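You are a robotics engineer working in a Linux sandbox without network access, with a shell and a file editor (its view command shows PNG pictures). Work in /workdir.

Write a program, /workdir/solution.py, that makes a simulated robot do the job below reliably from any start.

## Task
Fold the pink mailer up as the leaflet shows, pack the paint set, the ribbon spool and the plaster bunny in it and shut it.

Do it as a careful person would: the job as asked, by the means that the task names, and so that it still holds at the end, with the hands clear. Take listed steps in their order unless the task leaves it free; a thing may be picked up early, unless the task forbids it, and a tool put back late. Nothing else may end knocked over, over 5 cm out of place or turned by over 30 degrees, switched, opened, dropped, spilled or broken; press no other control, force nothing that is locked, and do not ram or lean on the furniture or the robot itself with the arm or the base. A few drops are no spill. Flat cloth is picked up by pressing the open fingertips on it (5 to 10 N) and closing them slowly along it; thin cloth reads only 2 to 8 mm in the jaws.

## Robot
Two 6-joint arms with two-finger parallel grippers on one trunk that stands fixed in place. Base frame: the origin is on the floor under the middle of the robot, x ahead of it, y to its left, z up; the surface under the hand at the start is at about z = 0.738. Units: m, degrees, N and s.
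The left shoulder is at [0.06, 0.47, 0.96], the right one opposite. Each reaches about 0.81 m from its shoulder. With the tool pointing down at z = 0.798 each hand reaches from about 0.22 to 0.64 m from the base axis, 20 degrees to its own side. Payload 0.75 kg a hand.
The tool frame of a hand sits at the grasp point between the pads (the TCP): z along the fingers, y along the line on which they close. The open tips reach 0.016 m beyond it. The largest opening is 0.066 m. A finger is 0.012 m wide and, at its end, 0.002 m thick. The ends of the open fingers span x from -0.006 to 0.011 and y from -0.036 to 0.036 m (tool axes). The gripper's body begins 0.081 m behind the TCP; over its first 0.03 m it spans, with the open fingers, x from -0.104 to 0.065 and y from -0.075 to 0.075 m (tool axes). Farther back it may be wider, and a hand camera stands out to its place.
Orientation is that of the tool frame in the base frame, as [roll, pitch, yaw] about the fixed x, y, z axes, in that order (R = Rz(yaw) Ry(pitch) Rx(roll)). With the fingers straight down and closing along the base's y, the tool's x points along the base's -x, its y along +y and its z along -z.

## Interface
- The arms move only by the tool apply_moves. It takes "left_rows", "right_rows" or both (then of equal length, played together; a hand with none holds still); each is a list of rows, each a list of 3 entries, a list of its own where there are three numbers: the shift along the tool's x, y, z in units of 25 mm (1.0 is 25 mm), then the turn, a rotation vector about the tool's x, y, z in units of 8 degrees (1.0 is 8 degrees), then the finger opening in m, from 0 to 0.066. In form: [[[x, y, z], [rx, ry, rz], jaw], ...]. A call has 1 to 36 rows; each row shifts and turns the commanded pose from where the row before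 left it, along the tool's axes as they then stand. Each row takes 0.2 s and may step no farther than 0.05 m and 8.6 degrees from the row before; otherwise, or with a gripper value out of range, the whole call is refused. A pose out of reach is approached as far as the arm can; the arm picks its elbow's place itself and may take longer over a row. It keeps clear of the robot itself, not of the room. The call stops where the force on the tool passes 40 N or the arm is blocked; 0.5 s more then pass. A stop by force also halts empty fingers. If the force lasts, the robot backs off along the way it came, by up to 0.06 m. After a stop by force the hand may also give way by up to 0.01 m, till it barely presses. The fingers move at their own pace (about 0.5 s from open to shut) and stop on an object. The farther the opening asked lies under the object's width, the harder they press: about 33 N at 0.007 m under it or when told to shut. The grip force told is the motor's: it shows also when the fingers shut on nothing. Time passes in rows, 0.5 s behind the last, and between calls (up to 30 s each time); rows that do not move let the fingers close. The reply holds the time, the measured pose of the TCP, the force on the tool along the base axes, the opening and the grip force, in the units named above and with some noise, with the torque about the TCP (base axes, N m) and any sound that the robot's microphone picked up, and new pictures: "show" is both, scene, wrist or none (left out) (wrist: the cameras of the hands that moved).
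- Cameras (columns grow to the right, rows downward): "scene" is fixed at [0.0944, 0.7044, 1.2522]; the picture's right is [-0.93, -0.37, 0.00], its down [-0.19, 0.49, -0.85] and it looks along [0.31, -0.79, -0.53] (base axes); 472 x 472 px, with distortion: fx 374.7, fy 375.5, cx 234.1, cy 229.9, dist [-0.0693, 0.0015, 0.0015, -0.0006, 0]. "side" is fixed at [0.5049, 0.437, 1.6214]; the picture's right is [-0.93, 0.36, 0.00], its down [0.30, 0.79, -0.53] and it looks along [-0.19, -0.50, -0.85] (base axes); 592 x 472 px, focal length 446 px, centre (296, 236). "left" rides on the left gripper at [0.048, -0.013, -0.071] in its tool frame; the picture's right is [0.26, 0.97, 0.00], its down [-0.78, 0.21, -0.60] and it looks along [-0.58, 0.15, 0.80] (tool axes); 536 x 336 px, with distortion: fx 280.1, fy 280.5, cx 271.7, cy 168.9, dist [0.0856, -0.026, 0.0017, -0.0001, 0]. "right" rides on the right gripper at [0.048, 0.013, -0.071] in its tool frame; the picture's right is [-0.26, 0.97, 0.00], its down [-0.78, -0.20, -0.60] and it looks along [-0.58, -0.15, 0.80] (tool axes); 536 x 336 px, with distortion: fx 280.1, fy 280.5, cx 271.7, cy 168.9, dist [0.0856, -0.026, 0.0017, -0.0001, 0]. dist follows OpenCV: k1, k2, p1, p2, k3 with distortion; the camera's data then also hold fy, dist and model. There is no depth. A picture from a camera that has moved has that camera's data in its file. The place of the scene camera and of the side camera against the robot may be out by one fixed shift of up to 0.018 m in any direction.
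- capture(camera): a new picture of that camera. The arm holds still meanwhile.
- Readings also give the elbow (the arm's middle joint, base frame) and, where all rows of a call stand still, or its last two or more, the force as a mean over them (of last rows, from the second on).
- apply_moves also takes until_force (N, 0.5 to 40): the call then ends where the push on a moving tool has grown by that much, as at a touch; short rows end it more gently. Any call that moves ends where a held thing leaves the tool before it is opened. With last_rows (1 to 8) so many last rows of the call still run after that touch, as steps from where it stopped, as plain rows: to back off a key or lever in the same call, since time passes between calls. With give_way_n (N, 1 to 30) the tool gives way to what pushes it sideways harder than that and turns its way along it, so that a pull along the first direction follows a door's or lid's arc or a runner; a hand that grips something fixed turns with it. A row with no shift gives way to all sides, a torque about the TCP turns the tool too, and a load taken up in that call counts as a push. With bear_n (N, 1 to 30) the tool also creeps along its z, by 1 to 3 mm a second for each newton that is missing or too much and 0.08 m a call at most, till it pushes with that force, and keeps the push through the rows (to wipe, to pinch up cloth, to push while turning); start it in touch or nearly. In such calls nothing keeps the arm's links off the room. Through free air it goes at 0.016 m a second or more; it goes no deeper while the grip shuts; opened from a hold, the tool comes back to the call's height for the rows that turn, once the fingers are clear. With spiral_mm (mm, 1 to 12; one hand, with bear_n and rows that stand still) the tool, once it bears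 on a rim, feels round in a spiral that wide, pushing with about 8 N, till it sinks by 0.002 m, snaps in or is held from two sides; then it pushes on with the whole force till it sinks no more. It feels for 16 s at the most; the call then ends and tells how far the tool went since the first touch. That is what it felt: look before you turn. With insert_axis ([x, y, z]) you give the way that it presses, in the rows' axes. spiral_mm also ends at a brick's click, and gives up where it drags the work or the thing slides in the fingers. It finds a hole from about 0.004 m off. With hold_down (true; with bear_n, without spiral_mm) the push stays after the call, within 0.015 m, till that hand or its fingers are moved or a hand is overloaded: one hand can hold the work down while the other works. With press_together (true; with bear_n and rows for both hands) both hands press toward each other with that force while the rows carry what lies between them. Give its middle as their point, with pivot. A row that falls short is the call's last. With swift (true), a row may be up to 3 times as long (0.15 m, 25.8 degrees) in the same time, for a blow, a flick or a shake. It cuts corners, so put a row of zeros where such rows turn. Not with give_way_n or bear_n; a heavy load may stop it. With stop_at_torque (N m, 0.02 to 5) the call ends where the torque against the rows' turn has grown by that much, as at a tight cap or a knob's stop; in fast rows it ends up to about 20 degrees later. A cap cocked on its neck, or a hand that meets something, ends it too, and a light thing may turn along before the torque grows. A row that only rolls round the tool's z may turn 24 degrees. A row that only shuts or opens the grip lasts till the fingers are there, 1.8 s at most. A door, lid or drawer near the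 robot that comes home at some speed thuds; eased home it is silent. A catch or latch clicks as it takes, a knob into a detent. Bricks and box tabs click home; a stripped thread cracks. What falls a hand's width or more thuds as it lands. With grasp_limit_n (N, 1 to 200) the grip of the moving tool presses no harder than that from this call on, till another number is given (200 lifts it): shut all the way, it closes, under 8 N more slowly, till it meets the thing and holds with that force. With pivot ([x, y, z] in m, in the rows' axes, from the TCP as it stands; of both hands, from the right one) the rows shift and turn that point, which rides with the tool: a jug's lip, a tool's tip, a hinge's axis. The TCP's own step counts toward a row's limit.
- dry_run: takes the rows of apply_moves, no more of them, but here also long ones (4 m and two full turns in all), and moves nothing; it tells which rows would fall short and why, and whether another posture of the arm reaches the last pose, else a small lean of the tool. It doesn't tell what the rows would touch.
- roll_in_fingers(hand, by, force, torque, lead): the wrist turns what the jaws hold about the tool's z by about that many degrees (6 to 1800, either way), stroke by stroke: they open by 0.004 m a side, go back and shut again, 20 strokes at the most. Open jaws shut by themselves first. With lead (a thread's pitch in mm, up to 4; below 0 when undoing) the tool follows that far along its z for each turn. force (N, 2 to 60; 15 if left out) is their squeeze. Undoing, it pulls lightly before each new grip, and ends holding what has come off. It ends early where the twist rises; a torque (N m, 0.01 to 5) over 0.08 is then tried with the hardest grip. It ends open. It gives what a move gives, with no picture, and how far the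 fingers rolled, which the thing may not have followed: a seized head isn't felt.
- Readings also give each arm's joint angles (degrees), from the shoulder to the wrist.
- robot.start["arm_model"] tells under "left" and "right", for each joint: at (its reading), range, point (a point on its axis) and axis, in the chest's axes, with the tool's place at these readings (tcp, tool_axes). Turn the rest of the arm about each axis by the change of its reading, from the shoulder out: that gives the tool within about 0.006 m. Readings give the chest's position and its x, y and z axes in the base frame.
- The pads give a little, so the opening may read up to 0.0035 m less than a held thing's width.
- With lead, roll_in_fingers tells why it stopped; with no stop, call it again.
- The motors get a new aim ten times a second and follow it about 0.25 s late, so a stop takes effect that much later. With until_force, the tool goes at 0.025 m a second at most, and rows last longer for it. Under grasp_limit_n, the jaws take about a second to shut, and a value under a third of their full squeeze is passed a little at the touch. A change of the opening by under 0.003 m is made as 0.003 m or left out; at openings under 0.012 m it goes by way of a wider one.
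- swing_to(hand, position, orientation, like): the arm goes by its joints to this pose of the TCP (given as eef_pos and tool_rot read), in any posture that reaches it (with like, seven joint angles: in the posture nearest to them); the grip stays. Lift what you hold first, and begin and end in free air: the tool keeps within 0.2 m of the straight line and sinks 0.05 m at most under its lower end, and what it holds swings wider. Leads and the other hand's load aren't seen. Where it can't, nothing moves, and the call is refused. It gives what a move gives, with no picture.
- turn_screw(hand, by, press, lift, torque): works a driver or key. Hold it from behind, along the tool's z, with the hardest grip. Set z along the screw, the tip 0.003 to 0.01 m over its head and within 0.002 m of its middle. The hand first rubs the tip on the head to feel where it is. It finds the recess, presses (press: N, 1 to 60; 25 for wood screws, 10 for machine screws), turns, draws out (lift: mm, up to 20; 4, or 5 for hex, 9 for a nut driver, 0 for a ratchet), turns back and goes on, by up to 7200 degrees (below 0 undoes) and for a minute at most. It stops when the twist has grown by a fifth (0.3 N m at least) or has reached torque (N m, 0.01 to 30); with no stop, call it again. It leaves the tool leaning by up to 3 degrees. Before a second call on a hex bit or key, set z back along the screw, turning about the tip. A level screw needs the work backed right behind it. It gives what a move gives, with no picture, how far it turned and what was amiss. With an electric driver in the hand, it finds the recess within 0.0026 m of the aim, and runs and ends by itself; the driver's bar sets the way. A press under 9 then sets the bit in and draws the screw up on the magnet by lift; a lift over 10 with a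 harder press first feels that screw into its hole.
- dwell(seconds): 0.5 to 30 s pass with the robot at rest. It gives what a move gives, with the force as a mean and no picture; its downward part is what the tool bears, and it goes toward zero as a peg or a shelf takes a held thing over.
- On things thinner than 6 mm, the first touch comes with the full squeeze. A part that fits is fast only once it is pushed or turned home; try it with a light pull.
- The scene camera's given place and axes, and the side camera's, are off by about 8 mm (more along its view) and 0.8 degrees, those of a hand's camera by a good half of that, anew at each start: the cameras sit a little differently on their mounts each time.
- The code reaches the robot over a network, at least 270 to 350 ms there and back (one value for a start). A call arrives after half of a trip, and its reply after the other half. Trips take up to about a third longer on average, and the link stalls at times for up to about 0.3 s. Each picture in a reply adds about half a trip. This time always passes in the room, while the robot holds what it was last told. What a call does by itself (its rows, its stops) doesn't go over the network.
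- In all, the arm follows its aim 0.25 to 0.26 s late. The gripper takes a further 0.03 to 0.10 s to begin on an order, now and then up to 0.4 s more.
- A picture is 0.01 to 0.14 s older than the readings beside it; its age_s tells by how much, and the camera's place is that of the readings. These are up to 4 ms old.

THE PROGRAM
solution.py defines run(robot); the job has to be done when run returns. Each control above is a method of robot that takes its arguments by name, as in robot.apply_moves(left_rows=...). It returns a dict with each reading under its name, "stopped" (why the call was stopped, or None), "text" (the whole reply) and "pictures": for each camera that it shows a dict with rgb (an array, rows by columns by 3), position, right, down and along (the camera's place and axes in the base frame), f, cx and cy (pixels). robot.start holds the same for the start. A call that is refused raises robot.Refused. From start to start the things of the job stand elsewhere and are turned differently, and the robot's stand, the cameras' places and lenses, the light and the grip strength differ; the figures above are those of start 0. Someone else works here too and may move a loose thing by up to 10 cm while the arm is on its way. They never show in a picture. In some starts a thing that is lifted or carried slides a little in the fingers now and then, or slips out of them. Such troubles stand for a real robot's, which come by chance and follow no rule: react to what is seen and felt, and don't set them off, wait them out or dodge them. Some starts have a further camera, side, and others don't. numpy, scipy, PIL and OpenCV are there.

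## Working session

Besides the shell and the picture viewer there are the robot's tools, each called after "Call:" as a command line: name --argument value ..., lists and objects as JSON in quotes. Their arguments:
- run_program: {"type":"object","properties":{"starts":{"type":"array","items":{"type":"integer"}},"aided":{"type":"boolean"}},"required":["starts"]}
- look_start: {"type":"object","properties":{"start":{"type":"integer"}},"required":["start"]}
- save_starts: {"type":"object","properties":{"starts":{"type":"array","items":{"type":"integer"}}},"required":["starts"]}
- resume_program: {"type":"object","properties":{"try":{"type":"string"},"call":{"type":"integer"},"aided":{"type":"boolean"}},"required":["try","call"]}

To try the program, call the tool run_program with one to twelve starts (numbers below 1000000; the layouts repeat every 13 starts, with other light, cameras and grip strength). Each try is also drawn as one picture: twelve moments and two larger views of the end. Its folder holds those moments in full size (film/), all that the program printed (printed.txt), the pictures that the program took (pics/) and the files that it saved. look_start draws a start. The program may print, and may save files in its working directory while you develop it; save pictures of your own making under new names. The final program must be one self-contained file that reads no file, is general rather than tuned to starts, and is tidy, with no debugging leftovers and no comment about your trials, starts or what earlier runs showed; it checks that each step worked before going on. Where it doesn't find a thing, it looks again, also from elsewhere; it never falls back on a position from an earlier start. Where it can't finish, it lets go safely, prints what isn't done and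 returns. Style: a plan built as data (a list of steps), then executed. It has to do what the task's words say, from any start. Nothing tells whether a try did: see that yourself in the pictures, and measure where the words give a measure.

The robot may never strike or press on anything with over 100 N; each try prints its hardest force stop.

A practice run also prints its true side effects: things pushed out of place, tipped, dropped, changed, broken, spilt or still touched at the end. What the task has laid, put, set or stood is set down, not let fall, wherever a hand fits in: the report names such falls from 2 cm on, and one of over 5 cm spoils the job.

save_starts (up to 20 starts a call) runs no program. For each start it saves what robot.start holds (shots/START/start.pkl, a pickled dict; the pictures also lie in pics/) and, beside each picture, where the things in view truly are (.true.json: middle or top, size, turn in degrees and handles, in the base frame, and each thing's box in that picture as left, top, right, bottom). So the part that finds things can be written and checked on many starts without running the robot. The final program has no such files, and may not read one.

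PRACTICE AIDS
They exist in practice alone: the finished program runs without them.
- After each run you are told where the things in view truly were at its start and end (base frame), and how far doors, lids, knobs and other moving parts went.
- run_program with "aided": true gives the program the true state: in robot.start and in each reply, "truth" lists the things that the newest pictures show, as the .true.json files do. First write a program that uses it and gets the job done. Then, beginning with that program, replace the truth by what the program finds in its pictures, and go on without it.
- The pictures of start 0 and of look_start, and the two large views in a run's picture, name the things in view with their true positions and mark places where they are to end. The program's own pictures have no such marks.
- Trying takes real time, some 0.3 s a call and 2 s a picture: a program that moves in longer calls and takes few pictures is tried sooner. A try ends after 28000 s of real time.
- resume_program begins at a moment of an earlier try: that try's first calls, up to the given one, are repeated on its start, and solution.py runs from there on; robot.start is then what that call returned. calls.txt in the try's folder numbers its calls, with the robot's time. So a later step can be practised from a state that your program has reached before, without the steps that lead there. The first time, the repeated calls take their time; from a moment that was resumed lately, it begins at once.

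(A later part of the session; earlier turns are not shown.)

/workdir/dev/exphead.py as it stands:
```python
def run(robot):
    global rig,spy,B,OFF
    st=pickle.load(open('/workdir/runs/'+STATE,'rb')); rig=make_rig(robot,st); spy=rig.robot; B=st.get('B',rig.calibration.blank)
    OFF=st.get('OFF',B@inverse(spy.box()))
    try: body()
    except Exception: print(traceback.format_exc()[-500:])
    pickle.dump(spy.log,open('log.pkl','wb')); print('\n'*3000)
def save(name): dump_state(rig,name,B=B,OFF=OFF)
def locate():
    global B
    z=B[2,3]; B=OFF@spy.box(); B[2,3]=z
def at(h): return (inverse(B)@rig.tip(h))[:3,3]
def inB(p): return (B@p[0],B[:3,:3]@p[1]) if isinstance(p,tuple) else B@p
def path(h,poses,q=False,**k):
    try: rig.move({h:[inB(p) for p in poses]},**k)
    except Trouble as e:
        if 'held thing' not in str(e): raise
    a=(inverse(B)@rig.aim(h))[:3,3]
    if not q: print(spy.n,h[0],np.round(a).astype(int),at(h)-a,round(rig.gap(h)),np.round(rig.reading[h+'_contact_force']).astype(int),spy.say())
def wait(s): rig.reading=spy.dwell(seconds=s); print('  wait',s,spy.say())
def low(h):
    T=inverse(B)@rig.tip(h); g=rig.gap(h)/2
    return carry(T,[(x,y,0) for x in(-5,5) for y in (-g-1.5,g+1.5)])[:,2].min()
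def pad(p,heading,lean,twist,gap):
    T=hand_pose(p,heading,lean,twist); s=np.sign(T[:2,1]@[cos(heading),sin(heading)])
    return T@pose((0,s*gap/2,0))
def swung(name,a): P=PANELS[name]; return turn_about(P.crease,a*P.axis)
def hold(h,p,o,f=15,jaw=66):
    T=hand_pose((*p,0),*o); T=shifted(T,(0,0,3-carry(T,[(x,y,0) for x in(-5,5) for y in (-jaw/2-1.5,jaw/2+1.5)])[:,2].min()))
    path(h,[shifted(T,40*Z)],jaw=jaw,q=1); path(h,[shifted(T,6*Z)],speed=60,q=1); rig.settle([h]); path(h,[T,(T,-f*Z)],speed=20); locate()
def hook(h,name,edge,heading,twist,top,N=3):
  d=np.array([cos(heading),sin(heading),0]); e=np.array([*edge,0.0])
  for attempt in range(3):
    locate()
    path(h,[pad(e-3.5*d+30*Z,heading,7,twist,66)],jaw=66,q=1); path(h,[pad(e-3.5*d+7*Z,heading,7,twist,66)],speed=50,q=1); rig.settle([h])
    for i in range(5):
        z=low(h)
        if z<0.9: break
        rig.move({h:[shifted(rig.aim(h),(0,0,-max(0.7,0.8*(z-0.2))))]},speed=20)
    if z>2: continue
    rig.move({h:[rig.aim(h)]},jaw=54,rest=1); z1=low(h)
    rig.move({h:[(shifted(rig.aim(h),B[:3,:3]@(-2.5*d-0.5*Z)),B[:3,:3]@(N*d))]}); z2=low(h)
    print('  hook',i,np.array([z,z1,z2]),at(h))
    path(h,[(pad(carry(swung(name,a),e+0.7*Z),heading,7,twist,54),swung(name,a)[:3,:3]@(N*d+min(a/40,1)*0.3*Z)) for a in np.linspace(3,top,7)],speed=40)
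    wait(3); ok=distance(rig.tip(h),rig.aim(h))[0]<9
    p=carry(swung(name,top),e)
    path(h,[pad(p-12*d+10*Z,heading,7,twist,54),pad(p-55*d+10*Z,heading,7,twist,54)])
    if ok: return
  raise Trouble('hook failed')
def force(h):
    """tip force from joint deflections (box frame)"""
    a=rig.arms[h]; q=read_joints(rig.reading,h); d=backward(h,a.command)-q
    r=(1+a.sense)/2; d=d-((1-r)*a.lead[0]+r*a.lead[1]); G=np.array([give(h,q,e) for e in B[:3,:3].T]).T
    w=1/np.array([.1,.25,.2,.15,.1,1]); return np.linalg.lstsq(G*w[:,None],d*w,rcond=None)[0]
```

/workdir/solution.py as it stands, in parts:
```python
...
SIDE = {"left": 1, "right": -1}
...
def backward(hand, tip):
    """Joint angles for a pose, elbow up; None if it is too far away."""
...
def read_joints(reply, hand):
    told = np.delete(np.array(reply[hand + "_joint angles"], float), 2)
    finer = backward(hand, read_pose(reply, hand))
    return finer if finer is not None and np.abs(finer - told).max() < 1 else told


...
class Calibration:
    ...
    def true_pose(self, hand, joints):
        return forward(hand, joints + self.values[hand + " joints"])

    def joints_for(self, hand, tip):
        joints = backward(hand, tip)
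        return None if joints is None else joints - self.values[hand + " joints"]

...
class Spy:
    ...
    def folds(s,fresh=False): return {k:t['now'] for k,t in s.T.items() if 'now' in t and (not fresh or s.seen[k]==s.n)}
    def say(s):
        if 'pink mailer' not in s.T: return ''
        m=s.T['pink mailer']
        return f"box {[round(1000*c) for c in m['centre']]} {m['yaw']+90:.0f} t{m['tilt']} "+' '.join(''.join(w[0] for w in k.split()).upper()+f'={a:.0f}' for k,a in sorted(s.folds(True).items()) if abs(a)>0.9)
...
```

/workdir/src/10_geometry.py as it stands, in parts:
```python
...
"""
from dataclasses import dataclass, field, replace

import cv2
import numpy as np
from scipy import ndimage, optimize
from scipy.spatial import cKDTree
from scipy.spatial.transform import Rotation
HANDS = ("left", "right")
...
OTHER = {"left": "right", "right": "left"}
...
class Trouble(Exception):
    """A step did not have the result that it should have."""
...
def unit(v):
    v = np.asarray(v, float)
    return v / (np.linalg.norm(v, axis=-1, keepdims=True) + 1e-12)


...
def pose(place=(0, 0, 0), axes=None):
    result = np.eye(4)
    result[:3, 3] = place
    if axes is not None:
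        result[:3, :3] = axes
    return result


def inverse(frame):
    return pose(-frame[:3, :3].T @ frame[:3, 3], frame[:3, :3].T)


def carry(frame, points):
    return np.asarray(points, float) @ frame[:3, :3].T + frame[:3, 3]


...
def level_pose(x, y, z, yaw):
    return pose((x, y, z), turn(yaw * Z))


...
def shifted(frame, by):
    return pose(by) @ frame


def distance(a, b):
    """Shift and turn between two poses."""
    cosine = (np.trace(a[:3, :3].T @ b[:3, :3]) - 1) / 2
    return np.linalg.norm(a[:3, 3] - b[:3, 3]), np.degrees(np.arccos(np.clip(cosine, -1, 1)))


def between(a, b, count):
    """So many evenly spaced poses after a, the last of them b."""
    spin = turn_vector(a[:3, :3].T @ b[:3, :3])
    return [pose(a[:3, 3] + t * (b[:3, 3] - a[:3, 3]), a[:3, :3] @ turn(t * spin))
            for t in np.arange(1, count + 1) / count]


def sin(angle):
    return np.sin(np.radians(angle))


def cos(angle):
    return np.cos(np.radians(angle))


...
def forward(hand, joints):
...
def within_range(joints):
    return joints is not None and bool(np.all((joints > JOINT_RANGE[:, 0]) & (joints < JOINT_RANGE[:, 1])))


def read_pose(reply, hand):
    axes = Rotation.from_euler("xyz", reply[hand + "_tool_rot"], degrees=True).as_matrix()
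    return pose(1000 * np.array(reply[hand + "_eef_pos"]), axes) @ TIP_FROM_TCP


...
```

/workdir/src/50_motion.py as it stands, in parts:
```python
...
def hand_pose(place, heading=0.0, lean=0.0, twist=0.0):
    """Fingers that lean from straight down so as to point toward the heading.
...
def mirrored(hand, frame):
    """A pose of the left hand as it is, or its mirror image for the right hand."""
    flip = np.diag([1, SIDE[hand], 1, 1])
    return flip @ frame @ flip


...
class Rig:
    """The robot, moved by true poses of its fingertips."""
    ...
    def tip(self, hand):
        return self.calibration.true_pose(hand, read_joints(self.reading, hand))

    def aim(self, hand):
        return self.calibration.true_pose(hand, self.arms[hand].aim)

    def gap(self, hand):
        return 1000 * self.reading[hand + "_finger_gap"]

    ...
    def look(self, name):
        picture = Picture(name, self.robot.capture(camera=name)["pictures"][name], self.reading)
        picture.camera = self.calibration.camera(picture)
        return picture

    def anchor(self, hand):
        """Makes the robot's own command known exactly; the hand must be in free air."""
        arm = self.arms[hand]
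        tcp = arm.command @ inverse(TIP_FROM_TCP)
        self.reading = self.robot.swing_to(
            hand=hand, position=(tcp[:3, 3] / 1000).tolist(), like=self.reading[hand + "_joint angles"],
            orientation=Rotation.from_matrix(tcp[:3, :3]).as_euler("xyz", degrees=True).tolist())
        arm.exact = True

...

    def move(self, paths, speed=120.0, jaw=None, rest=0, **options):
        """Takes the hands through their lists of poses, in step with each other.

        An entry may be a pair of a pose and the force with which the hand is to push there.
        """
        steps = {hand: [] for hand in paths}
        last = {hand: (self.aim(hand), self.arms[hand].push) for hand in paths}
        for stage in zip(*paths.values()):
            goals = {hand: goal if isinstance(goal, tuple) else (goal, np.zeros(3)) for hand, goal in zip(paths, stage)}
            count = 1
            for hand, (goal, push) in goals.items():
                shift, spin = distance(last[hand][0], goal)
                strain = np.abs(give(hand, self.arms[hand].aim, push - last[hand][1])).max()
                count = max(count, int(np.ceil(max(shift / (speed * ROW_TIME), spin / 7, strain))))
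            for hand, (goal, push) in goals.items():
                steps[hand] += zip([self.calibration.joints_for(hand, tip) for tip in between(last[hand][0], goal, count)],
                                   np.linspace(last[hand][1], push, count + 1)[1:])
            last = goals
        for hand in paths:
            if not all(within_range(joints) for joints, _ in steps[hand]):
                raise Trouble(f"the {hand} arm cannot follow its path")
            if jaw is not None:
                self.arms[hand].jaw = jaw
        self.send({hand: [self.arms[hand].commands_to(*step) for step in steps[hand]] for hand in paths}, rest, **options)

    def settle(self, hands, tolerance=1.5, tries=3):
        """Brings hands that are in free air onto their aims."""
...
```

View /workdir/tmp/a.png

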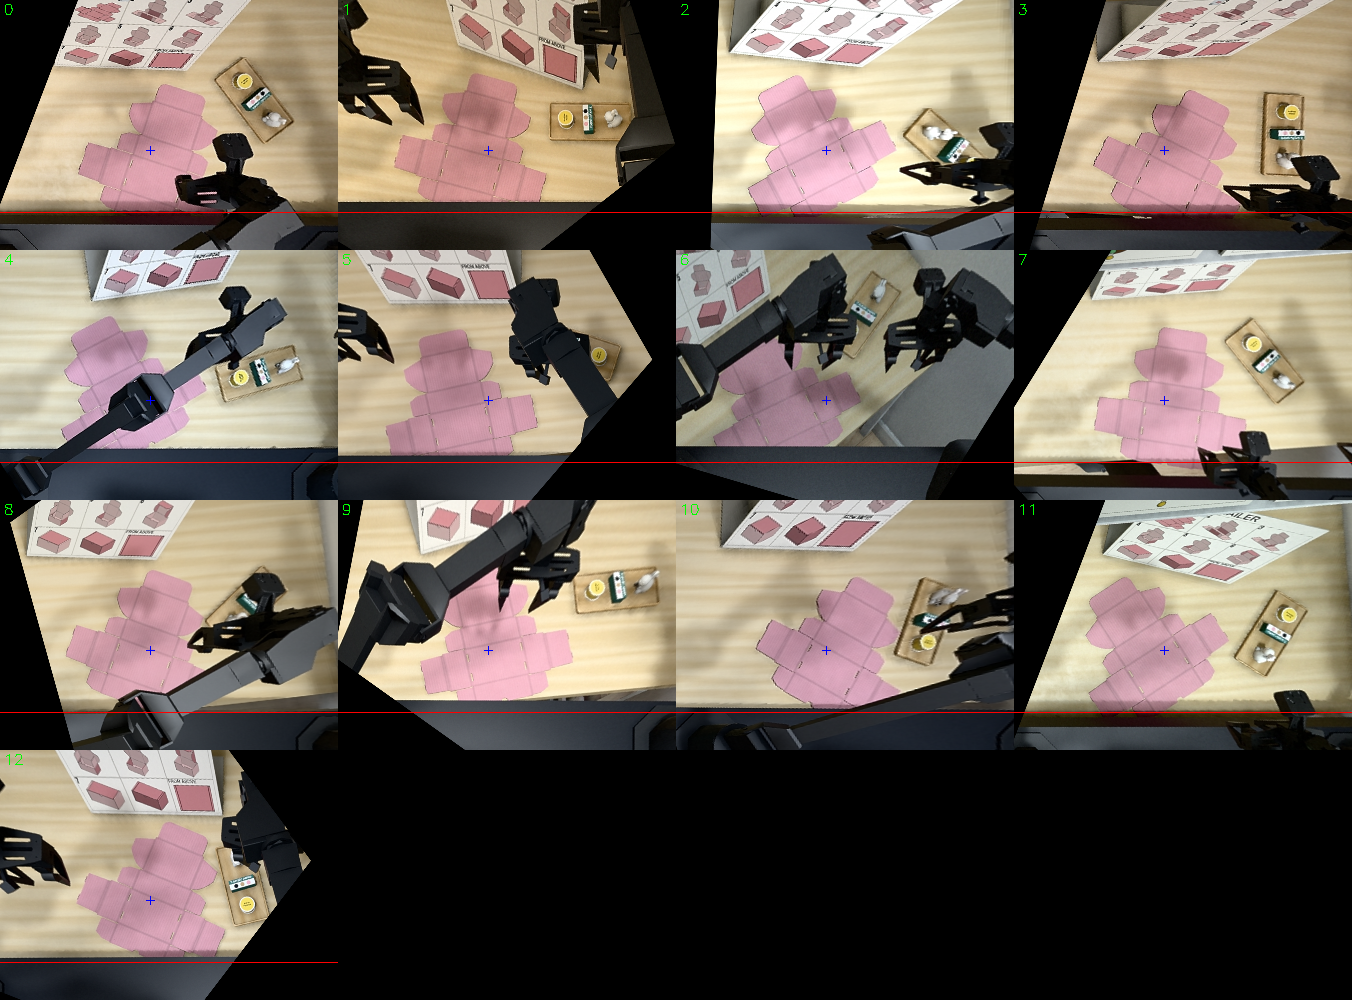

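```bash
cd /workdir && cat > src/45_clearance.py <<'E'

# ---------------------------------------------------------------- keeping the hands clear

PLATFORM_FRONT, PLATFORM_TOP = 170.0, 833.0
FINGER_SECTIONS = ((0, (-5, 5), 1.5), (-30, (-15, 11.5), 13.6), (-55, (-24, 22), 23), (-70, (-30, 30), 24),
                   (-97, (-30, 30), 25))
BODY_BLOCKS = (((-30, 30), (-75, 75), (-127, -97)), ((-110, -30), (-22, 22), (-162, -115)),
               ((30, 65), (-28, 28), (-127, -88)), ((-36, 36), (-32, 32), (-240, -127)))


class Solid:
    """A union of convex parts, with points all over its surface."""

    def __init__(self, parts):
        self.hulls = [ConvexHull(part) for part in parts]
        shares = np.array([(i, j, 12 - i - j) for i in range(13) for j in range(13 - i)]) / 12
        points = np.vstack([shares @ hull.points[face] for hull in self.hulls for face in hull.simplices])
        corners = np.vstack(parts)
        self.points = np.vstack([corners, points[np.unique(np.round(points / 12), axis=0, return_index=True)[1]]])

    def away(self, points):
        """How far points lie outside, or a little less."""
        return np.min([(points @ hull.equations[:, :3].T + hull.equations[:, 3]).max(-1) for hull in self.hulls], 0)


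@lru_cache(None)
def hand_solid(gap):
    fingers = [[(x, side * (gap / 2 + y), z) for z, xs, thick in FINGER_SECTIONS for x in xs for y in (0, thick)]
               for side in (1, -1)]
    return Solid(fingers + [list(product(*block)) for block in BODY_BLOCKS])


def hands_apart(tips, gaps):
    solids = {hand: hand_solid(round(gaps[hand])) for hand in HANDS}
    return min(solids[hand].away(carry(inverse(tips[hand]) @ tips[other], solids[other].points)).min()
               for hand, other in OTHER.items())


def off_platform(tip, gap):
    points = carry(tip, hand_solid(round(gap)).points)
    return np.maximum(points[:, 0] - PLATFORM_FRONT, points[:, 2] - PLATFORM_TOP).min()
E
python3 - <<'E'
s=open('src/10_geometry.py').read()
s=s.replace("from dataclasses import dataclass, field, replace\n","from dataclasses import dataclass, field, replace\nfrom functools import lru_cache\nfrom itertools import product\n").replace("import cKDTree","import ConvexHull, cKDTree")
open('src/10_geometry.py','w').write(s)
s=open('src/50_motion.py').read()
s=s.replace('''        for hand in paths:
            if not all(within_range(joints) for joints, _ in steps[hand]):
                raise Trouble(f"the {hand} arm cannot follow its path")
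            if jaw is not None:
                self.arms[hand].jaw = jaw
''','''        self.vet({hand: [joints for joints, _ in steps[hand]] for hand in paths}, jaw)
        for hand in paths:
            if jaw is not None:
                self.arms[hand].jaw = jaw
''')
s=s.replace('''    def move(self''','''    def vet(self, ways, jaw):
        """Refuses ways that an arm cannot go, or on which a hand would meet the robot."""
        tips = {hand: self.tip(hand) for hand in HANDS}
        gaps = {hand: jaw if hand in ways and jaw is not None else self.gap(hand) for hand in HANDS}
        room = []
        for stage in zip(*ways.values()):
            for hand, joints in zip(ways, stage):
                if not within_range(joints):
                    raise Trouble(f"the {hand} arm cannot follow its path")
                tips[hand] = self.calibration.true_pose(hand, joints)
            room.append(min(hands_apart(tips, gaps), *(off_platform(tips[hand], gaps[hand]) for hand in ways)))
        if min(room) < min(4, room[0] - 2):
            raise Trouble("a hand would come too near the robot")

    def travel(self, hand, goal, over, jaw=None):
        """Takes a hand up to that height, across and down to the goal."""
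        start = self.aim(hand)
        ends = [shifted(end, max(0, over - end[2, 3]) * Z) for end in (start, goal)]
        first, last = (self.calibration.joints_for(hand, end) for end in ends)
        if first is None or last is None:
            raise Trouble(f"the {hand} arm cannot follow its path")
        across = []
        for share in np.linspace(0, 1, 2 + int(np.abs(last - first).max() / 15)):
            across.append(self.calibration.true_pose(hand, first + share * (last - first)))
            across[-1][2, 3] = max(across[-1][2, 3], over)
        self.move({hand: across + [goal]}, speed=200, jaw=jaw)

    def move(self''',1)
open('src/50_motion.py','w').write(s)
s=open('dev/exphead.py').read()
s=s.replace("path(h,[shifted(T,40*Z)],jaw=jaw,q=1)","trav(h,shifted(T,30*Z),jaw=jaw)").replace("path(h,[pad(e-3.5*d+30*Z,heading,7,twist,66)],jaw=66,q=1)","trav(h,pad(e-3.5*d+30*Z,heading,7,twist,66),jaw=66)")
s=s.replace("    wait(3); ok=","    ok=")
s+='''OVER=40
def trav(h,T,over=None,jaw=None): rig.travel(h,B@T,B[2,3]+(over or OVER),jaw)
def home(h): rig.travel(h,mirrored(h,hand_pose((330,330,980),0,0,120)),900)
def release(h): T=inverse(B)@rig.tip(h); path(h,[T,shifted(T,15*Z)],q=1)
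'''
open('dev/exphead.py','w').write(s)
E
cat > dev/fake.py <<'E'
"""dry run of solution.py against a kinematic stand-in: reach and clearance only"""
import sys,pickle,os,io,contextlib; sys.path.insert(0,'/workdir')
import solution as S, numpy as np
from scipy.spatial.transform import Rotation
st=pickle.load(open('/workdir/runs/'+S.STATE,'rb'))
class Fake:
    class Refused(Exception): pass
    def __init__(s): s.start=dict(st['reading'],pictures={})
    def rep(s):
        r=dict(s.start,text='',stopped=None,truth=[])
        for h,a in S.rig.arms.items():
            T=S.forward(h,a.aim)@S.inverse(S.TIP_FROM_TCP)
            r[h+'_eef_pos']=T[:3,3]/1000; r[h+'_tool_rot']=Rotation.from_matrix(T[:3,:3]).as_euler('xyz',degrees=True); r[h+'_joint angles']=np.insert(a.aim,2,0); r[h+'_finger_gap']=a.jaw/1000
        return r
    def apply_moves(s,**k): return s.rep()
    dwell=swing_to=apply_moves
S.FAKE=True; S.Rig.look=lambda s,n:None; S.locate=lambda:None; S.save=lambda n:None
vet=S.Rig.vet
def v2(s,ways,jaw):
    try: vet(s,ways,jaw)
    except S.Trouble as e:
        import traceback; fr=[f for f in traceback.extract_stack() if f.filename.endswith('solution.py')]
        msg=''
        for h,w in ways.items():
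            bad=[q for q in w if not S.within_range(q)]
            if bad: msg+=f' {h} {len(bad)}/{len(w)} {bad[len(bad)//2]}'
            else:
                tips={k:s.tip(k) for k in S.HANDS}; g={k:s.gap(k) for k in S.HANDS}
                if jaw is not None: g[h]=jaw
                a=[S.hands_apart({**tips,h:s.calibration.true_pose(h,q)},g) for q in w]; p=[S.off_platform(s.calibration.true_pose(h,q),g[h]) for q in w]
                msg+=f' hands {min(a):.0f}@{np.argmin(a)}/{len(w)} platform {min(p):.0f}'
        print('VET',fr[1].line[:90],'|',fr[2].name,e,msg,file=sys.stderr)
        if any(q is None for w in ways.values() for q in w): raise
S.Rig.vet=v2
os.chdir('/workdir/tmp'); b=io.StringIO()
with contextlib.redirect_stdout(b): S.run(Fake())
t=b.getvalue().strip(); print('calls',S.spy.n-st['n'], t[-400:] if 'Error' in t[-300:] or 'Trouble' in t[-300:] else 'ok')
E
sed -i 's/python3 -c "import solution"/python3 dev\/fake.py/' mk; echo "FAKE=False" >> dev/exphead.py
cat > dev/exp.py <<'E'
STATE='004_start9/state_cal.pkl'
def drag(h,goal,f=15):
    global B
    a=rig.aim(h); G=level_pose(goal[0],goal[1],B[2,3],goal[2]); b=G@inverse(B)@a; d=unit(b[:3,3]-a[:3,3])
    for T in between(a,b,3):
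        rig.move({h:[(T,-f*Z+0.2*f*d)]},speed=50); locate(); print('drag',at(h),force(h),spy.say())
    rig.move({h:[(rig.tip(h),-f*Z)]}); locate()
    if FAKE: B=G
def body():
    hold('right',(0,-50),(65,20,-115))
    drag('right',(310,90,24)); save('drag')
    u=90
    hook('left','left back ear',(u,145),-90,180,45,4)
    H=lambda v,w,l=40: hand_pose((u,v,w),-90,l,180)
    A=lambda *aa: [H(90+42*cos(a)+3*sin(a),1.5+42*sin(a)-2*cos(a),min(45,max(0,110-a))) for a in aa]
    path('left',[H(170,40)],jaw=0,q=1); path('left',[H(160,6)],q=1); path('left',A(8,20,40,60,75)); wait(4); path('left',A(60,40,20)+[H(170,30)])
    path('left',[H(125,60,10),H(125,5,10)]); path('left',[H(125,50,10)]); path('left',[H(125,4,10)]); wait(6); path('left',[H(125,50,10)])
    if spy.folds()['left back ear']<8: hook('left','left back ear',(u,145),-90,180,45,4)
    u=108
    path('left',[H(170,40)],jaw=0,q=1); path('left',[H(160,4,50)],q=1); rig.settle(['left'])
    for v in (130,110,98,92): path('left',[H(v,3,50)],speed=40)
    for a in (0,5,10,20,35,50,70,90):
        R=swung('back wall',a); path('left',[(hand_pose(carry(R,(u,88,2-min(a,10))),-90,50,180),-4*Y+R[:3,2]*min(2,a/3))],speed=40)
    rig.look('side')
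E
./mk
```

```text
calls 47 ok
```

Call:
resume_program --try "004_start9" --call 35 --aided true

```text
start 9: the program ran to its end; ended at 157 s after 43 calls; force stops 1, the hardest at 45 N; side effects: kit box is still touched; picture: runs/016_start9/film.png
truly, at the start (base frame, m): pink mailer middle [0.335, -0.019, 0.742], turned -77.0 degrees; paint set middle [0.558, -0.388, 0.757], turned -171.0 degrees; pink mailer inside top [0.339, -0.018, 0.744], turned -77.0 degrees; ribbon spool middle [0.55, -0.318, 0.756], turned -174.0 degrees; plaster bunny middle [0.566, -0.468, 0.776], turned -84.0 degrees; pink mailer back wall middle [0.426, 0.001, 0.742], turned to -0.0 degrees (shut 90.0, open 0.0); pink mailer left outer wall middle [0.307, 0.106, 0.742], turned to -0.0 degrees (shut 90.0, open 0.0); pink mailer left back ear middle [0.4, 0.114, 0.742], turned to 0.0 degrees (shut 90.0, open 0.0); pink mailer front wall middle [0.244, -0.04, 0.742], turned to 0.0 degrees (shut 90.0, open 0.0); pink mailer left wall top middle [0.299, 0.143, 0.742], turned to 0.0 degrees (shut 90.0, open 0.0); pink mailer left front ear middle [0.22, 0.074, 0.742], turned to -0.0 degrees (shut 90.0, open 0.0); pink mailer right outer wall middle [0.363, -0.144, 0.742], turned to -0.0 degrees (shut 90.0, open 0.0); pink mailer right back ear middle [0.45, -0.113, 0.742], turned to 0.0 degrees (shut 90.0, open 0.0); pink mailer lid middle [0.516, 0.021, 0.742], turned to -0.0 degrees (shut 90.0, open 0.0); pink mailer left inner wall middle [0.291, 0.179, 0.742], turned to 0.0 degrees (shut 90.0, open 0.0); pink mailer right front ear middle [0.27, -0.153, 0.742], turned to -0.0 degrees (shut 90.0, open 0.0)
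truly, at the end (base frame, m): pink mailer middle [0.326, 0.072, 0.743], turned -72.0 degrees; paint set middle [0.558, -0.388, 0.757], turned -171.0 degrees; pink mailer inside top [0.33, 0.073, 0.744], turned -72.0 degrees; ribbon spool middle [0.55, -0.318, 0.756], turned -174.0 degrees; plaster bunny middle [0.566, -0.468, 0.776], turned -84.0 degrees; pink mailer left back ear middle [0.379, 0.209, 0.753], turned to 24.2 degrees (shut 90.0, open 0.0); pink mailer right outer wall middle [0.366, -0.05, 0.743], turned to 0.0 degrees (shut 90.0, open 0.0); pink mailer left lid wing middle [0.469, 0.232, 0.743], turned to 0.0 degrees (shut 90.0, open 0.0); pink mailer front wall middle [0.238, 0.043, 0.743], turned to 0.1 degrees (shut 90.0, open 0.0); pink mailer back wall middle [0.415, 0.101, 0.743], turned to -0.0 degrees (shut 90.0, open 0.0); pink mailer left wall top middle [0.275, 0.23, 0.743], turned to 0.0 degrees (shut 90.0, open 0.0); pink mailer left outer wall middle [0.287, 0.194, 0.743], turned to 0.0 degrees (shut 90.0, open 0.0); pink mailer right front ear middle [0.275, -0.067, 0.743], turned to 0.0 degrees (shut 90.0, open 0.0); pink mailer right back ear middle [0.45, -0.01, 0.743], turned to 0.0 degrees (shut 90.0, open 0.0); pink mailer left inner wall middle [0.263, 0.265, 0.743], turned to -0.0 degrees (shut 90.0, open 0.0); pink mailer right wall top middle [0.378, -0.086, 0.743], turned to -0.0 degrees (shut 90.0, open 0.0)
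truly, parts that move: pink mailer back wall turns from 90 (shut) to 0 (open) degrees: -0 at the start, -0 to -0 on the way, -0 at the end; pink mailer left outer wall turns from 90 (shut) to 0 (open) degrees: -0 at the start, -0 to 0.1 on the way, 0 at the end; pink mailer left back ear turns from 90 (shut) to 0 (open) degrees: 0 at the start, 0 to 73.8 on the way, 24.2 at the end; pink mailer front wall turns from 90 (shut) to 0 (open) degrees: 0 at the start, 0 to 0.1 on the way, 0.1 at the end; pink mailer left wall top turns from 90 (shut) to 0 (open) degrees: 0 at the start, 0 to 0 on the way, 0 at the end; pink mailer left front ear turns from 90 (shut) to 0 (open) degrees: -0 at the start, -0 to -0 on the way, 0 at the end; pink mailer right outer wall turns from 90 (shut) to 0 (open) degrees: -0 at the start, -0 to -0 on the way, 0 at the end; pink mailer right back ear turns from 90 (shut) to 0 (open) degrees: 0 at the start, 0 to 0.1 on the way, 0 at the end
```

```bash
cd /workdir && ./out 200
```

```text
/workdir/runs/016_start9/
40 r [  0 -50   5] [-0.4 -1.6 -0.3] 66 [ 1  4 15] box [335, -20, 742] 13 t0 
drag [ -0.4 -49.2   4.7] [  1.7   6.  -19.1] box [334, 10, 743] 15 t0 
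drag [ -0.8 -46.6   4.6] [  0.7   4.8 -17.2] box [329, 45, 742] 17 t0 
drag [ -2.2 -44.1   4.8] [  2.7   6.5 -19.6] box [325, 81, 742] 20 t0 
== state drag at call 44
  hook 2 [0.2 0.4 1.9] [ 91.5 114.9   5.9]
52 l [ 90 103  43] [-5.9 -8.6  1.7] 54 [ 1  2 -6] box [324, 75, 742] 20 t0 LBE=9
53 l [ 90 158  53] [ 1.  -1.9  3.1] 54 [ 6 -6 -3] box [324, 75, 742] 20 t0 LBE=9
  hook 2 [0.6 0.9 2.7] [ 92.7 114.2   6.9]
61 l [ 90 103  43] [-4.5 -6.5 -0.2] 54 [ 0  2 -6] box [325, 74, 742] 19 t0 LBE=52
62 l [ 90 158  53] [ 2.3 -2.6  2.8] 54 [ 7 -5 -4] box [325, 74, 742] 19 t0 LBE=23
65 l [ 90 104  42] [0.4 0.6 1.2] 0 [ 0  2 -7] box [325, 74, 742] 19 t0 LBE=74
  wait 4 box [325, 74, 742] 19 t0 LBE=74
67 l [ 90 170  30] [ 5.8 -1.6  3.2] 0 [ 4 -2 -8] box [325, 74, 742] 19 t0 LBE=41
68 l [ 90 125   5] [-1.4  0.2  0.6] 0 [-2  2  5] box [325, 74, 742] 19 t0 LBE=4
69 l [ 90 125  50] [-0.1 -1.3  1.3] 0 [ 0  1 -6] box [325, 74, 742] 19 t0 LBE=18
70 l [ 90 125   4] [-0.6 -1.7  2.3] 0 [ 1 -1  4] box [325, 74, 742] 19 t0 LBE=5
  wait 6 box [325, 74, 742] 19 t0 LBE=3
72 l [ 90 125  50] [-0.7 -1.4  1.8] 0 [ 0  1 -6] box [325, 74, 742] 19 t0 LBE=15
77 l [108 130   3] [-0.3  7.1 -2.6] 0 [-11  11  14] box [325, 74, 742] 19 t0 LBE=15
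   ! 78 stops so far: 1, the hardest at 45 N
   ! 78 stopped in row 3 (left hand): the force on the tool passed its limit at 45 N (the readings are from after the stop); the commanded pose is now the measured one
d].commands_to(*step) for step in steps[hand]] for hand in paths}, rest, **options)
    ~~~~~~~~~^^^^^^^^^^^^^^^^^^^^^^^^^^^^^^^^^^^^^^^^^^^^^^^^^^^^^^^^^^^^^^^^^^^^^^^^^^^^^^^^^^^^^^^^^^^^^^^^^^^^^^^^^
  File "solution.py", line 639, in send
    raise Trouble(self.reading["stopped"] or "an arm fell short of its aim")
<run_path>.Trouble: stopped in row 3 (left hand): the force on the tool passed its limit at 45 N (the readings are from after the stop); the commanded pose is now the measured one
```

```bash
cd /workdir
python3 - <<'E'
s=open('dev/exphead.py').read()
a=s.index('def hook('); b=s.index('def force(')
s=s[:a]+'''def both(h,poses,**k):
    """the other hand bears against this one's push"""
    o=OTHER[h]; A=rig.aim(o); f=rig.arms[o].push[2]*Z; poses=[inB(p) for p in poses]
    q=k.pop('q',0)
    try: rig.move({h:poses,o:[(A,f-(0.6*p[1]*[1,1,0] if isinstance(p,tuple) else 0)) for p in poses]},**k)
    except Trouble as e:
        if 'held thing' not in str(e): raise
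    a=(inverse(B)@rig.aim(h))[:3,3]
    if not q: print(spy.n,h[0],np.round(a).astype(int),at(h)-a,round(rig.gap(h)),force(h),spy.say())
def hook(h,name,edge,heading,twist,top,N=3,start=0,t=0):
    d=np.array([cos(heading),sin(heading),0]); e=np.array([*edge,0.0])
    locate()
    trav(h,pad(e-3.5*d+30*Z,heading,7,twist,66),jaw=66); path(h,[pad(e-3.5*d+7*Z,heading,7,twist,66)],speed=50,q=1); rig.settle([h])
    for i in range(5):
        z=low(h)
        if z<0.9: break
        rig.move({h:[shifted(rig.aim(h),(0,0,-max(0.7,0.8*(z-0.2))))]},speed=20)
    if z>2: raise Trouble('high')
    rig.move({h:[rig.aim(h)]},jaw=54,rest=1); z1=low(h)
    both(h,[(shifted(inverse(B)@rig.aim(h),-2.5*d-0.5*Z),N*d-1.0*Z)],q=1); z2=low(h)
    print('  hook',i,np.array([z,z1,z2]),at(h),force(h))
    both(h,[(pad(carry(swung(name,a),e+0.7*Z),heading,7,twist,54),swung(name,a)[:3,:3]@(N*d+min(a/30,1)*0.15*N*Z)) for a in np.linspace(1,top,8)],speed=40,rest=5*t)
    p=carry(swung(name,top),e)
    both(h,[pad(p-12*d+10*Z,heading,7,twist,54)])
def drag(h,goal,f=15):
    global B
    G=level_pose(goal[0],goal[1],B[2,3],goal[2])
    for i in range(3):
        a=rig.tip(h); b=G@inverse(B)@a; d=b[:3,3]-a[:3,3]; d/=np.linalg.norm(d)+3
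        rig.move({h:[(G@inverse(B)@(rig.aim(h) if i==0 else pose(a[:3,3],rig.aim(h)[:3,:3])),-f*Z+0.3*f*d)]},speed=50); rig.move({h:[(pose(rig.tip(h)[:3,3],rig.aim(h)[:3,:3]),-f*Z)]}); locate(); print('drag',at(h),spy.say())
        if FAKE: B=G
        if np.all(np.array(distance(B,G))<(6,2)): break
'''+s[b:]
open('dev/exphead.py','w').write(s)
E
cat > dev/exp.py <<'E'
STATE='004_start9/state_cal.pkl'
def body():
    hold('right',(0,-50),(55,20,-125))
    drag('right',(305,120,26)); release('right')
    hold('right',(-35,-35),(45,25,-135),25)
    save('drag')
    hook('left','tuck flap',(304.5,-10),180,90,40,5,t=2)
    save('flap')
    P=lambda u,w,l=0,g=0: pad((u,0,w),180,l,90,g)
    path('left',[P(315,40,25,66)],jaw=66,q=1); path('left',[P(312,6,25,66)],speed=60,q=1); path('left',[P(298,7,25,66),P(280,12,25,66),P(255,20,15,66),P(250,20,0,66)],speed=60)
    path('left',[P(242.4,20)],jaw=0,speed=50,rest=2)
    for a in (10,30,50,70,90): both('left',[(P(59+181*cos(a),20+181*sin(a)),2*np.array([cos(a),0,sin(a)]))],speed=80)
    path('left',[P(59,200)],jaw=20,rest=1); path('left',[P(59,152)],speed=60); path('left',[P(59,152)],jaw=0,rest=2)
    save('lid')
    for a in (100,110,120,135,150): both('left',[(P(59+69*cos(a),86+69*sin(a)),2*np.array([-sin(a),0,cos(a)]))],speed=60)
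    wait(5); rig.look('scene')
    for a in (120,95): both('left',[P(59+69*cos(a),86+69*sin(a))],speed=60)
    path('left',[P(59,155)],jaw=50,rest=1); path('left',[P(59,270)]); wait(5); save('back')
E
./mk
```

```text
calls 17 ints for joints, _ in steps[hand]] for hand in paths}, jaw)
    ~~~~~~~~^^^^^^^^^^^^^^^^^^^^^^^^^^^^^^^^^^^^^^^^^^^^^^^^^^^^^^^^^^^^^^^^^^^^^^
  File "/workdir/dev/fake.py", line 20, in v2
    try: vet(s,ways,jaw)
         ~~~^^^^^^^^^^^^
  File "/workdir/solution.py", line 649, in vet
    raise Trouble(f"the {hand} arm cannot follow its path")
solution.Trouble: the left arm cannot follow its pathVET path('left',[P(315,40,25,66)],jaw=66,q=1); path('left',[P(312,6,25,66)],speed=60,q=1); pat | path the left arm cannot follow its path  left 1/3 None
```

```bash
cd /workdir && sed -i 's/,25,66)/,12,66)/g; s/,15,66)/,8,66)/; s/pad((u,0,w)/pad((u,25,w)/' dev/exp.py && ./mk
```

```text
calls 40 okVET for a in (100,110,120,135,150): both('left',[(P(59+69*cos(a),86+69*sin(a)),2*np.array([-si | both a hand would come too near the robot  hands -6@1/2 platform 93 hands 5@0/2 platform 22
```

Call:
resume_program --try "004_start9" --call 35 --aided true

```text
start 9: the program ran to its end; ended at 154 s after 43 calls; force stops 0; side effects: kit box is still touched; kit box front is still touched; picture: runs/017_start9/film.png
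truly, at the start (base frame, m): pink mailer middle [0.335, -0.019, 0.742], turned -77.0 degrees; paint set middle [0.558, -0.388, 0.757], turned -171.0 degrees; pink mailer inside top [0.339, -0.018, 0.744], turned -77.0 degrees; ribbon spool middle [0.55, -0.318, 0.756], turned -174.0 degrees; plaster bunny middle [0.566, -0.468, 0.776], turned -84.0 degrees; pink mailer back wall middle [0.426, 0.001, 0.742], turned to -0.0 degrees (shut 90.0, open 0.0); pink mailer left outer wall middle [0.307, 0.106, 0.742], turned to -0.0 degrees (shut 90.0, open 0.0); pink mailer left back ear middle [0.4, 0.114, 0.742], turned to 0.0 degrees (shut 90.0, open 0.0); pink mailer front wall middle [0.244, -0.04, 0.742], turned to 0.0 degrees (shut 90.0, open 0.0); pink mailer left wall top middle [0.299, 0.143, 0.742], turned to 0.0 degrees (shut 90.0, open 0.0); pink mailer left front ear middle [0.22, 0.074, 0.742], turned to -0.0 degrees (shut 90.0, open 0.0); pink mailer right outer wall middle [0.363, -0.144, 0.742], turned to -0.0 degrees (shut 90.0, open 0.0); pink mailer right back ear middle [0.45, -0.113, 0.742], turned to 0.0 degrees (shut 90.0, open 0.0); pink mailer lid middle [0.516, 0.021, 0.742], turned to -0.0 degrees (shut 90.0, open 0.0); pink mailer left inner wall middle [0.291, 0.179, 0.742], turned to 0.0 degrees (shut 90.0, open 0.0); pink mailer right front ear middle [0.27, -0.153, 0.742], turned to -0.0 degrees (shut 90.0, open 0.0)
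truly, at the end (base frame, m): pink mailer middle [0.305, 0.109, 0.742], turned -66.0 degrees; paint set middle [0.558, -0.388, 0.757], turned -171.0 degrees; pink mailer inside top [0.309, 0.111, 0.744], turned -66.0 degrees; ribbon spool middle [0.55, -0.318, 0.756], turned -174.0 degrees; plaster bunny middle [0.566, -0.468, 0.776], turned -84.0 degrees; pink mailer front wall middle [0.22, 0.071, 0.742], turned to 0.0 degrees (shut 90.0, open 0.0); pink mailer right front ear middle [0.269, -0.034, 0.743], turned to 0.0 degrees (shut 90.0, open 0.0); pink mailer right outer wall middle [0.357, -0.007, 0.743], turned to 0.0 degrees (shut 90.0, open 0.0); pink mailer right wall top middle [0.373, -0.042, 0.743], turned to -0.0 degrees (shut 90.0, open 0.0); pink mailer back wall middle [0.391, 0.148, 0.743], turned to 0.2 degrees (shut 90.0, open 0.0); pink mailer right back ear middle [0.437, 0.041, 0.743], turned to 0.0 degrees (shut 90.0, open 0.0); pink mailer left front ear middle [0.173, 0.178, 0.743], turned to 0.0 degrees (shut 90.0, open 0.0); pink mailer right inner wall middle [0.388, -0.076, 0.743], turned to 0.0 degrees (shut 90.0, open 0.0); pink mailer left outer wall middle [0.253, 0.226, 0.743], turned to 0.0 degrees (shut 90.0, open 0.0); pink mailer left back ear middle [0.342, 0.253, 0.743], turned to 0.0 degrees (shut 90.0, open 0.0); pink mailer left wall top middle [0.237, 0.261, 0.743], turned to 0.0 degrees (shut 90.0, open 0.0)
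truly, parts that move: pink mailer back wall turns from 90 (shut) to 0 (open) degrees: -0 at the start, -0 to 2.2 on the way, 0.2 at the end; pink mailer left outer wall turns from 90 (shut) to 0 (open) degrees: -0 at the start, -0 to 0.1 on the way, 0 at the end; pink mailer left back ear turns from 90 (shut) to 0 (open) degrees: 0 at the start, 0 to 0 on the way, 0 at the end; pink mailer front wall turns from 90 (shut) to 0 (open) degrees: 0 at the start, 0 to 0.1 on the way, 0 at the end; pink mailer left wall top turns from 90 (shut) to 0 (open) degrees: 0 at the start, 0 to 0 on the way, 0 at the end; pink mailer left front ear turns from 90 (shut) to 0 (open) degrees: -0 at the start, -0 to -0 on the way, 0 at the end; pink mailer right outer wall turns from 90 (shut) to 0 (open) degrees: -0 at the start, -0 to -0 on the way, 0 at the end; pink mailer right back ear turns from 90 (shut) to 0 (open) degrees: 0 at the start, 0 to 0 on the way, 0 at the end
```

```bash
cd /workdir && ./out 200
```

```text
/workdir/runs/017_start9/
40 r [  0 -50   5] [ 0.1 -0.7  0. ] 66 [ 2  6 14] box [335, -20, 742] 13 t0 
drag [ -4.7 -43.9   4.6] box [318, 113, 742] 20 t0 
drag [ -6.6 -45.2   4.7] box [310, 116, 742] 23 t0 
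drag [ -7.6 -43.1   4.6] box [308, 113, 742] 24 t0 
52 r [-35 -35   5] [-2.3 -1.3 -0.2] 66 [ 1  3 23] box [306, 110, 742] 24 t0 
== state drag at call 52
  hook 2 [0.1 0.6 0.4] [275.7 -10.7   5. ] [ -3.6  -1.8 -14.3]
62 l [264 -10  44] [ 5.8 -0.6  6.1] 56 [ -5.8   0.4 -20.3] box [305, 110, 742] 24 t0 BW=2 L=9 TF=7
63 l [276 -10  54] [ 0.6 -0.9  0.1] 54 [-0.3  0.4 -1.3] box [305, 110, 742] 24 t0 
== state flap at call 63
66 l [217  25  20] [-1.  -1.6  2.1] 66 [11 -6 -4] box [305, 109, 742] 24 t0 
67 l [242  25  20] [ 0.3 -0.2  1.6] 0 [-11   6   3] box [305, 109, 742] 24 t0 
68 l [237  25  51] [10.8  2.1  2.3] 0 [-0.8  1.8 -1.1] box [305, 109, 742] 24 t0 
69 l [216  25 110] [13.5  4.9  3.1] 0 [-0.9  1.2  0.4] box [305, 109, 742] 24 t0 
70 l [175  25 159] [10.4  2.3  3.8] 0 [-0.8  1.2 -1.2] box [305, 109, 742] 24 t0 
71 l [121  25 190] [ 6.3 -0.9  6.2] 0 [-0.5  1.2 -1.8] box [305, 109, 742] 24 t0 
72 l [ 59  25 201] [ 0.6 -1.6  6.7] 0 [ 0.1 -0.1 -3.7] box [305, 109, 742] 24 t0 
73 l [ 59  25 200] [-0.  -0.3  5.3] 20 [ 4 -2  3] box [305, 109, 742] 24 t0 
74 l [ 59  25 152] [-0.1 -0.   3.4] 20 [1 0 4] box [305, 109, 742] 24 t0 
75 l [ 59  25 152] [-1.   2.3  0. ] 0 [-4  6  0] box [305, 109, 742] 24 t0 
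== state lid at call 75
76 l [ 47  25 154] [-13.6  -4.4   3.2] 0 [-0.  -0.1 -4. ] box [305, 109, 742] 24 t0 
77 l [ 35  25 151] [-13.   -3.3   3.3] 0 [ 0.2 -0.8 -5.4] box [305, 109, 742] 24 t0 
78 l [ 24  25 146] [-12.8  -2.6   2.4] 0 [ 0.1 -0.5 -3.9] box [305, 109, 742] 24 t0 
) else 0)) for p in poses]},**k)
         ~~~~~~~~^^^^^^^^^^^^^^^^^^^^^^^^^^^^^^^^^^^^^^^^^^^^^^^^^^^^^^^^^^^^^^^^^^^^^^^^^^^^^^^^^^^^^^^^^
  File "solution.py", line 686, in move
    self.vet({hand: [joints for joints, _ in steps[hand]] for hand in paths}, jaw)
    ~~~~~~~~^^^^^^^^^^^^^^^^^^^^^^^^^^^^^^^^^^^^^^^^^^^^^^^^^^^^^^^^^^^^^^^^^^^^^^
  File "solution.py", line 653, in vet
    raise Trouble("a hand would come too near the robot")
<run_path>.Trouble: a hand would come too near the robot
```

```bash
cd /workdir && ls runs/*/log.pkl; cat > tmp/t.py <<'E'
import sys,pickle,glob; sys.path.insert(0,'/workdir')
from solution import *
np.set_printoptions(precision=2)
D=[]
for f in sorted(glob.glob('runs/0*/log.pkl')):
    L=pickle.load(open(f,'rb')); prev={}
    for l in L:
        if not isinstance(l,dict) or 'arms' not in l: continue
        r=l['rep']
        if 'left_eef_pos' not in r or r['stopped']: continue
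        for h in HANDS:
            aim,sense,cmd=l['arms'][h][:3]
            q=read_joints(r,h); c=backward(h,cmd); T=forward(h,q)
            if h in prev and np.abs(prev[h]-aim).max()>1 and T[2,3]>770 and np.abs(q-aim).max()<0.8:
                d=np.array([cos(q[0]),-SIDE[h]*sin(q[0]),0])
                D.append(np.r_[c-q,sense,sin(q[1]+11.25),sin(q[1]+q[2]),T[:3,2]@d,T[:3,2]@np.cross(Z,d)*SIDE[h],SIDE[h],aim-prev[h]])
            prev[h]=aim
D=np.array(D); print(len(D))
for j in range(6):
    E=D[(np.abs(D[:,6+j])==1)&(D[:,16]==1)&(D[:,17+j]*D[:,6+j]>0.5)]
    for s in (1,-1):
        F=E[E[:,6+j]==s]; A=np.c_[np.ones(len(F)),F[:,12:16]]; k,*_=np.linalg.lstsq(A,F[:,j],rcond=None)
        print(j,s,len(F),'mean %.2f sd %.2f'%(F[:,j].mean(),F[:,j].std()),k,'res %.2f'%np.std(A@k-F[:,j]))
print(D[:,12:16].mean(0),D[:,12:16].std(0))
E
python3 tmp/t.py
```

```text
runs/002_start0/log.pkl
runs/003_start4/log.pkl
runs/003_start7/log.pkl
runs/003_start9/log.pkl
runs/004_start9/log.pkl
runs/005_start9/log.pkl
runs/006_start9/log.pkl
runs/007_start9/log.pkl
runs/008_start9/log.pkl
runs/009_start9/log.pkl
runs/010_start9/log.pkl
runs/011_start9/log.pkl
runs/012_start9/log.pkl
runs/013_start9/log.pkl
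runs/014_start9/log.pkl
runs/015_start9/log.pkl
runs/016_start9/log.pkl
runs/017_start9/log.pkl
119
0 1 62 mean 0.36 sd 0.24 [ 0.88 -0.28 -0.52  0.3   0.28] res 0.22
0 -1 39 mean -0.27 sd 0.15 [-0.59  0.03  0.33 -0.03 -0.31] res 0.14
1 1 43 mean -0.30 sd 0.20 [ 0.62 -0.64 -0.63  0.18  0.36] res 0.13
1 -1 49 mean -1.58 sd 0.21 [-0.25 -1.12 -1.08  0.7   0.92] res 0.11
2 1 40 mean 0.24 sd 0.15 [ 0.17 -0.16  0.17 -0.06 -0.2 ] res 0.15
2 -1 64 mean -0.81 sd 0.22 [-0.51  0.18 -0.47 -0.82 -0.73] res 0.20
3 1 37 mean 0.51 sd 0.43 [ 0.79  0.48 -1.29  0.33 -0.99] res 0.30
3 -1 51 mean -0.05 sd 0.34 [ 0.56 -0.39 -0.64 -0.15 -0.44] res 0.31
4 1 45 mean -0.07 sd 0.25 [ 0.12  0.65 -0.87 -0.08 -0.29] res 0.22
4 -1 48 mean -0.26 sd 0.20 [ 0.12  0.12 -0.61  0.26  0.44] res 0.19
5 1 63 mean 0.33 sd 0.34 [0.28 0.26 0.04 0.1  0.83] res 0.32
5 -1 36 mean -0.67 sd 0.50 [-0.29  0.16 -0.22 -1.11  0.41] res 0.42
[ 0.59  0.72  0.24 -0.2 ] [0.16 0.15 0.19 0.18]
```

```bash
cd /workdir && cat > tmp/t.py <<'E'
import sys,pickle,glob; sys.path.insert(0,'/workdir')
from solution import *
np.set_printoptions(precision=2)
L=pickle.load(open('runs/012_start9/log.pkl','rb'))
for a,b in zip(L,L[1:]):
    if b['call']=='dwell': print(a['arms']['left'][1].round(),read_joints(b['rep'],'left')-read_joints(a['rep'],'left'))
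L=pickle.load(open('runs/017_start9/log.pkl','rb'))
for l in L:
    if 52<l['n']<68:
        aim,s,c=l['arms']['left']; q=read_joints(l['rep'],'left'); print(l['n'],aim.round(),s.round(),q-aim,backward('left',c)-q)
E
python3 tmp/t.py
```

```text
[ 1. -1. -1. -1. -1.  1.] [ 0.05 -0.01 -0.07 -0.78 -0.16  0.35]
[ 1. -1. -1. -1. -1.  1.] [-0.03  0.02 -0.08 -0.19  0.07 -0.04]
[ 1.  1. -1. -1. -1.  1.] [ 0.01  0.02 -0.03  0.    0.02  0.01]
[-1.  1.  1.  1.  1. -1.] [-0.    0.02 -0.    0.02  0.    0.11]
[-1.  1.  1.  1.  1. -1.] [ 0.    0.02 -0.    0.02  0.   -0.03]
[-1. -1.  1.  1. -1. -1.] [ 0.03  0.   -0.02 -0.21  0.18  0.1 ]
[-1. -1.  1.  1.  1. -1.] [-0.05  0.02  0.01 -0.08  0.15  0.  ]
53 [ 26.  62.  39.   4.  84. -40.] [-1.  1.  1.  1. -1. -1.] [-0.15 -0.01  0.52  0.27 -0.17 -0.04] [-0.18 -0.45 -0.42  0.18  0.02 -0.36]
54 [ 26.  64.  39.   4.  82. -40.] [-1.  1.  1.  1. -1. -1.] [-0.14  0.04  0.26  0.26 -0.12  0.12] [-0.19 -0.5  -0.16  0.19 -0.03 -0.52]
55 [ 26.  64.  39.   4.  82. -40.] [ 1.  1. -1. -1. -1. -1.] [ 0.05  0.89 -1.4   0.04  1.08 -0.06] [ 0.31 -1.38  0.82 -0.04 -1.14 -0.43]
56 [ 26.  64.  39.   4.  82. -40.] [ 1. -1.  1. -1. -1. -1.] [ 0.11  0.7  -0.3  -0.07 -0.3  -0.18] [ 0.22 -2.5   0.21  0.04 -0.18 -0.26]
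57 [ 26.  64.  39.   4.  82. -40.] [ 1. -1.  1. -1.  1.  1.] [ 0.08  0.12 -0.12 -0.13  0.35  0.46] [ 0.17 -2.34  0.25  0.16 -0.62  0.37]
58 [ 26.  65.  39.   4.  81. -41.] [ 1.  1.  1. -1. -1. -0.] [ 0.07 -0.07 -0.07 -0.09  0.27  0.44] [ 0.13 -0.84  0.28  0.22 -0.54 -0.39]
59 [ 26.  65.  39.   4.  81. -41.] [ 1.  1.  1. -1. -1. -1.] [ 0.08  0.03 -0.13 -0.14  0.45  0.49] [ 0.11 -0.94  0.34  0.28 -0.72 -0.66]
60 [ 26.  65.  39.   4.  81. -41.] [ 1.  1.  1. -1. -1. -1.] [-0.04  0.32 -0.69 -0.23  0.66  0.39] [ 0.24 -1.23  0.9   0.37 -0.93 -0.57]
61 [ 26.  66.  38.   4.  81. -41.] [-1.  1. -1. -1.  1. -1.] [-0.54  0.46 -1.05  1.96  1.27  0.17] [ 3.12 -1.09  1.2   2.45 -0.71 -0.41]
62 [ 27.  59.  44.   4.  82. -40.] [ 1. -1.  1.  1. -1.  1.] [-1.32 -0.23 -0.6   2.41  0.02  0.09] [ 4.02 -1.65  1.19  1.5   0.56  0.49]
63 [ 26.  61.  37.   4.  87. -40.] [-1.  1. -1. -1.  1. -1.] [-0.07  0.09 -0.2   0.23 -0.11  0.01] [-0.26 -1.    0.04 -0.11 -0.4  -0.32]
64 [ 22.  59.  44.   7.  86. -45.] [-1. -1.  1.  1.  1. -1.] [-0.33  0.57 -1.08 -0.03  0.17  0.25] [-0.01 -2.88  1.29  0.3  -0.68 -0.56]
65 [ 22.  61.  46.   7.  82. -45.] [ 1.  1.  1.  1. -1. -1.] [-0.16 -0.47  0.2   0.07 -0.19  0.03] [ 0.35 -0.44  0.01  0.2  -0.08 -0.34]
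66 [ 30.  44.  77.  -1.  59. -35.] [ 1. -1.  1. -1. -1.  1.] [ 0.12 -0.07 -0.33  0.23  0.45  0.1 ] [ 0.08 -2.23  0.54 -0.11 -0.72  0.41]
67 [ 28.  47.  72.  -1.  62. -37.] [-1.  1. -1. -1.  1. -1.] [-0.05 -0.33  0.31  0.1  -0.3   0.06] [-0.28 -0.58 -0.47  0.02 -0.22 -0.38]
```

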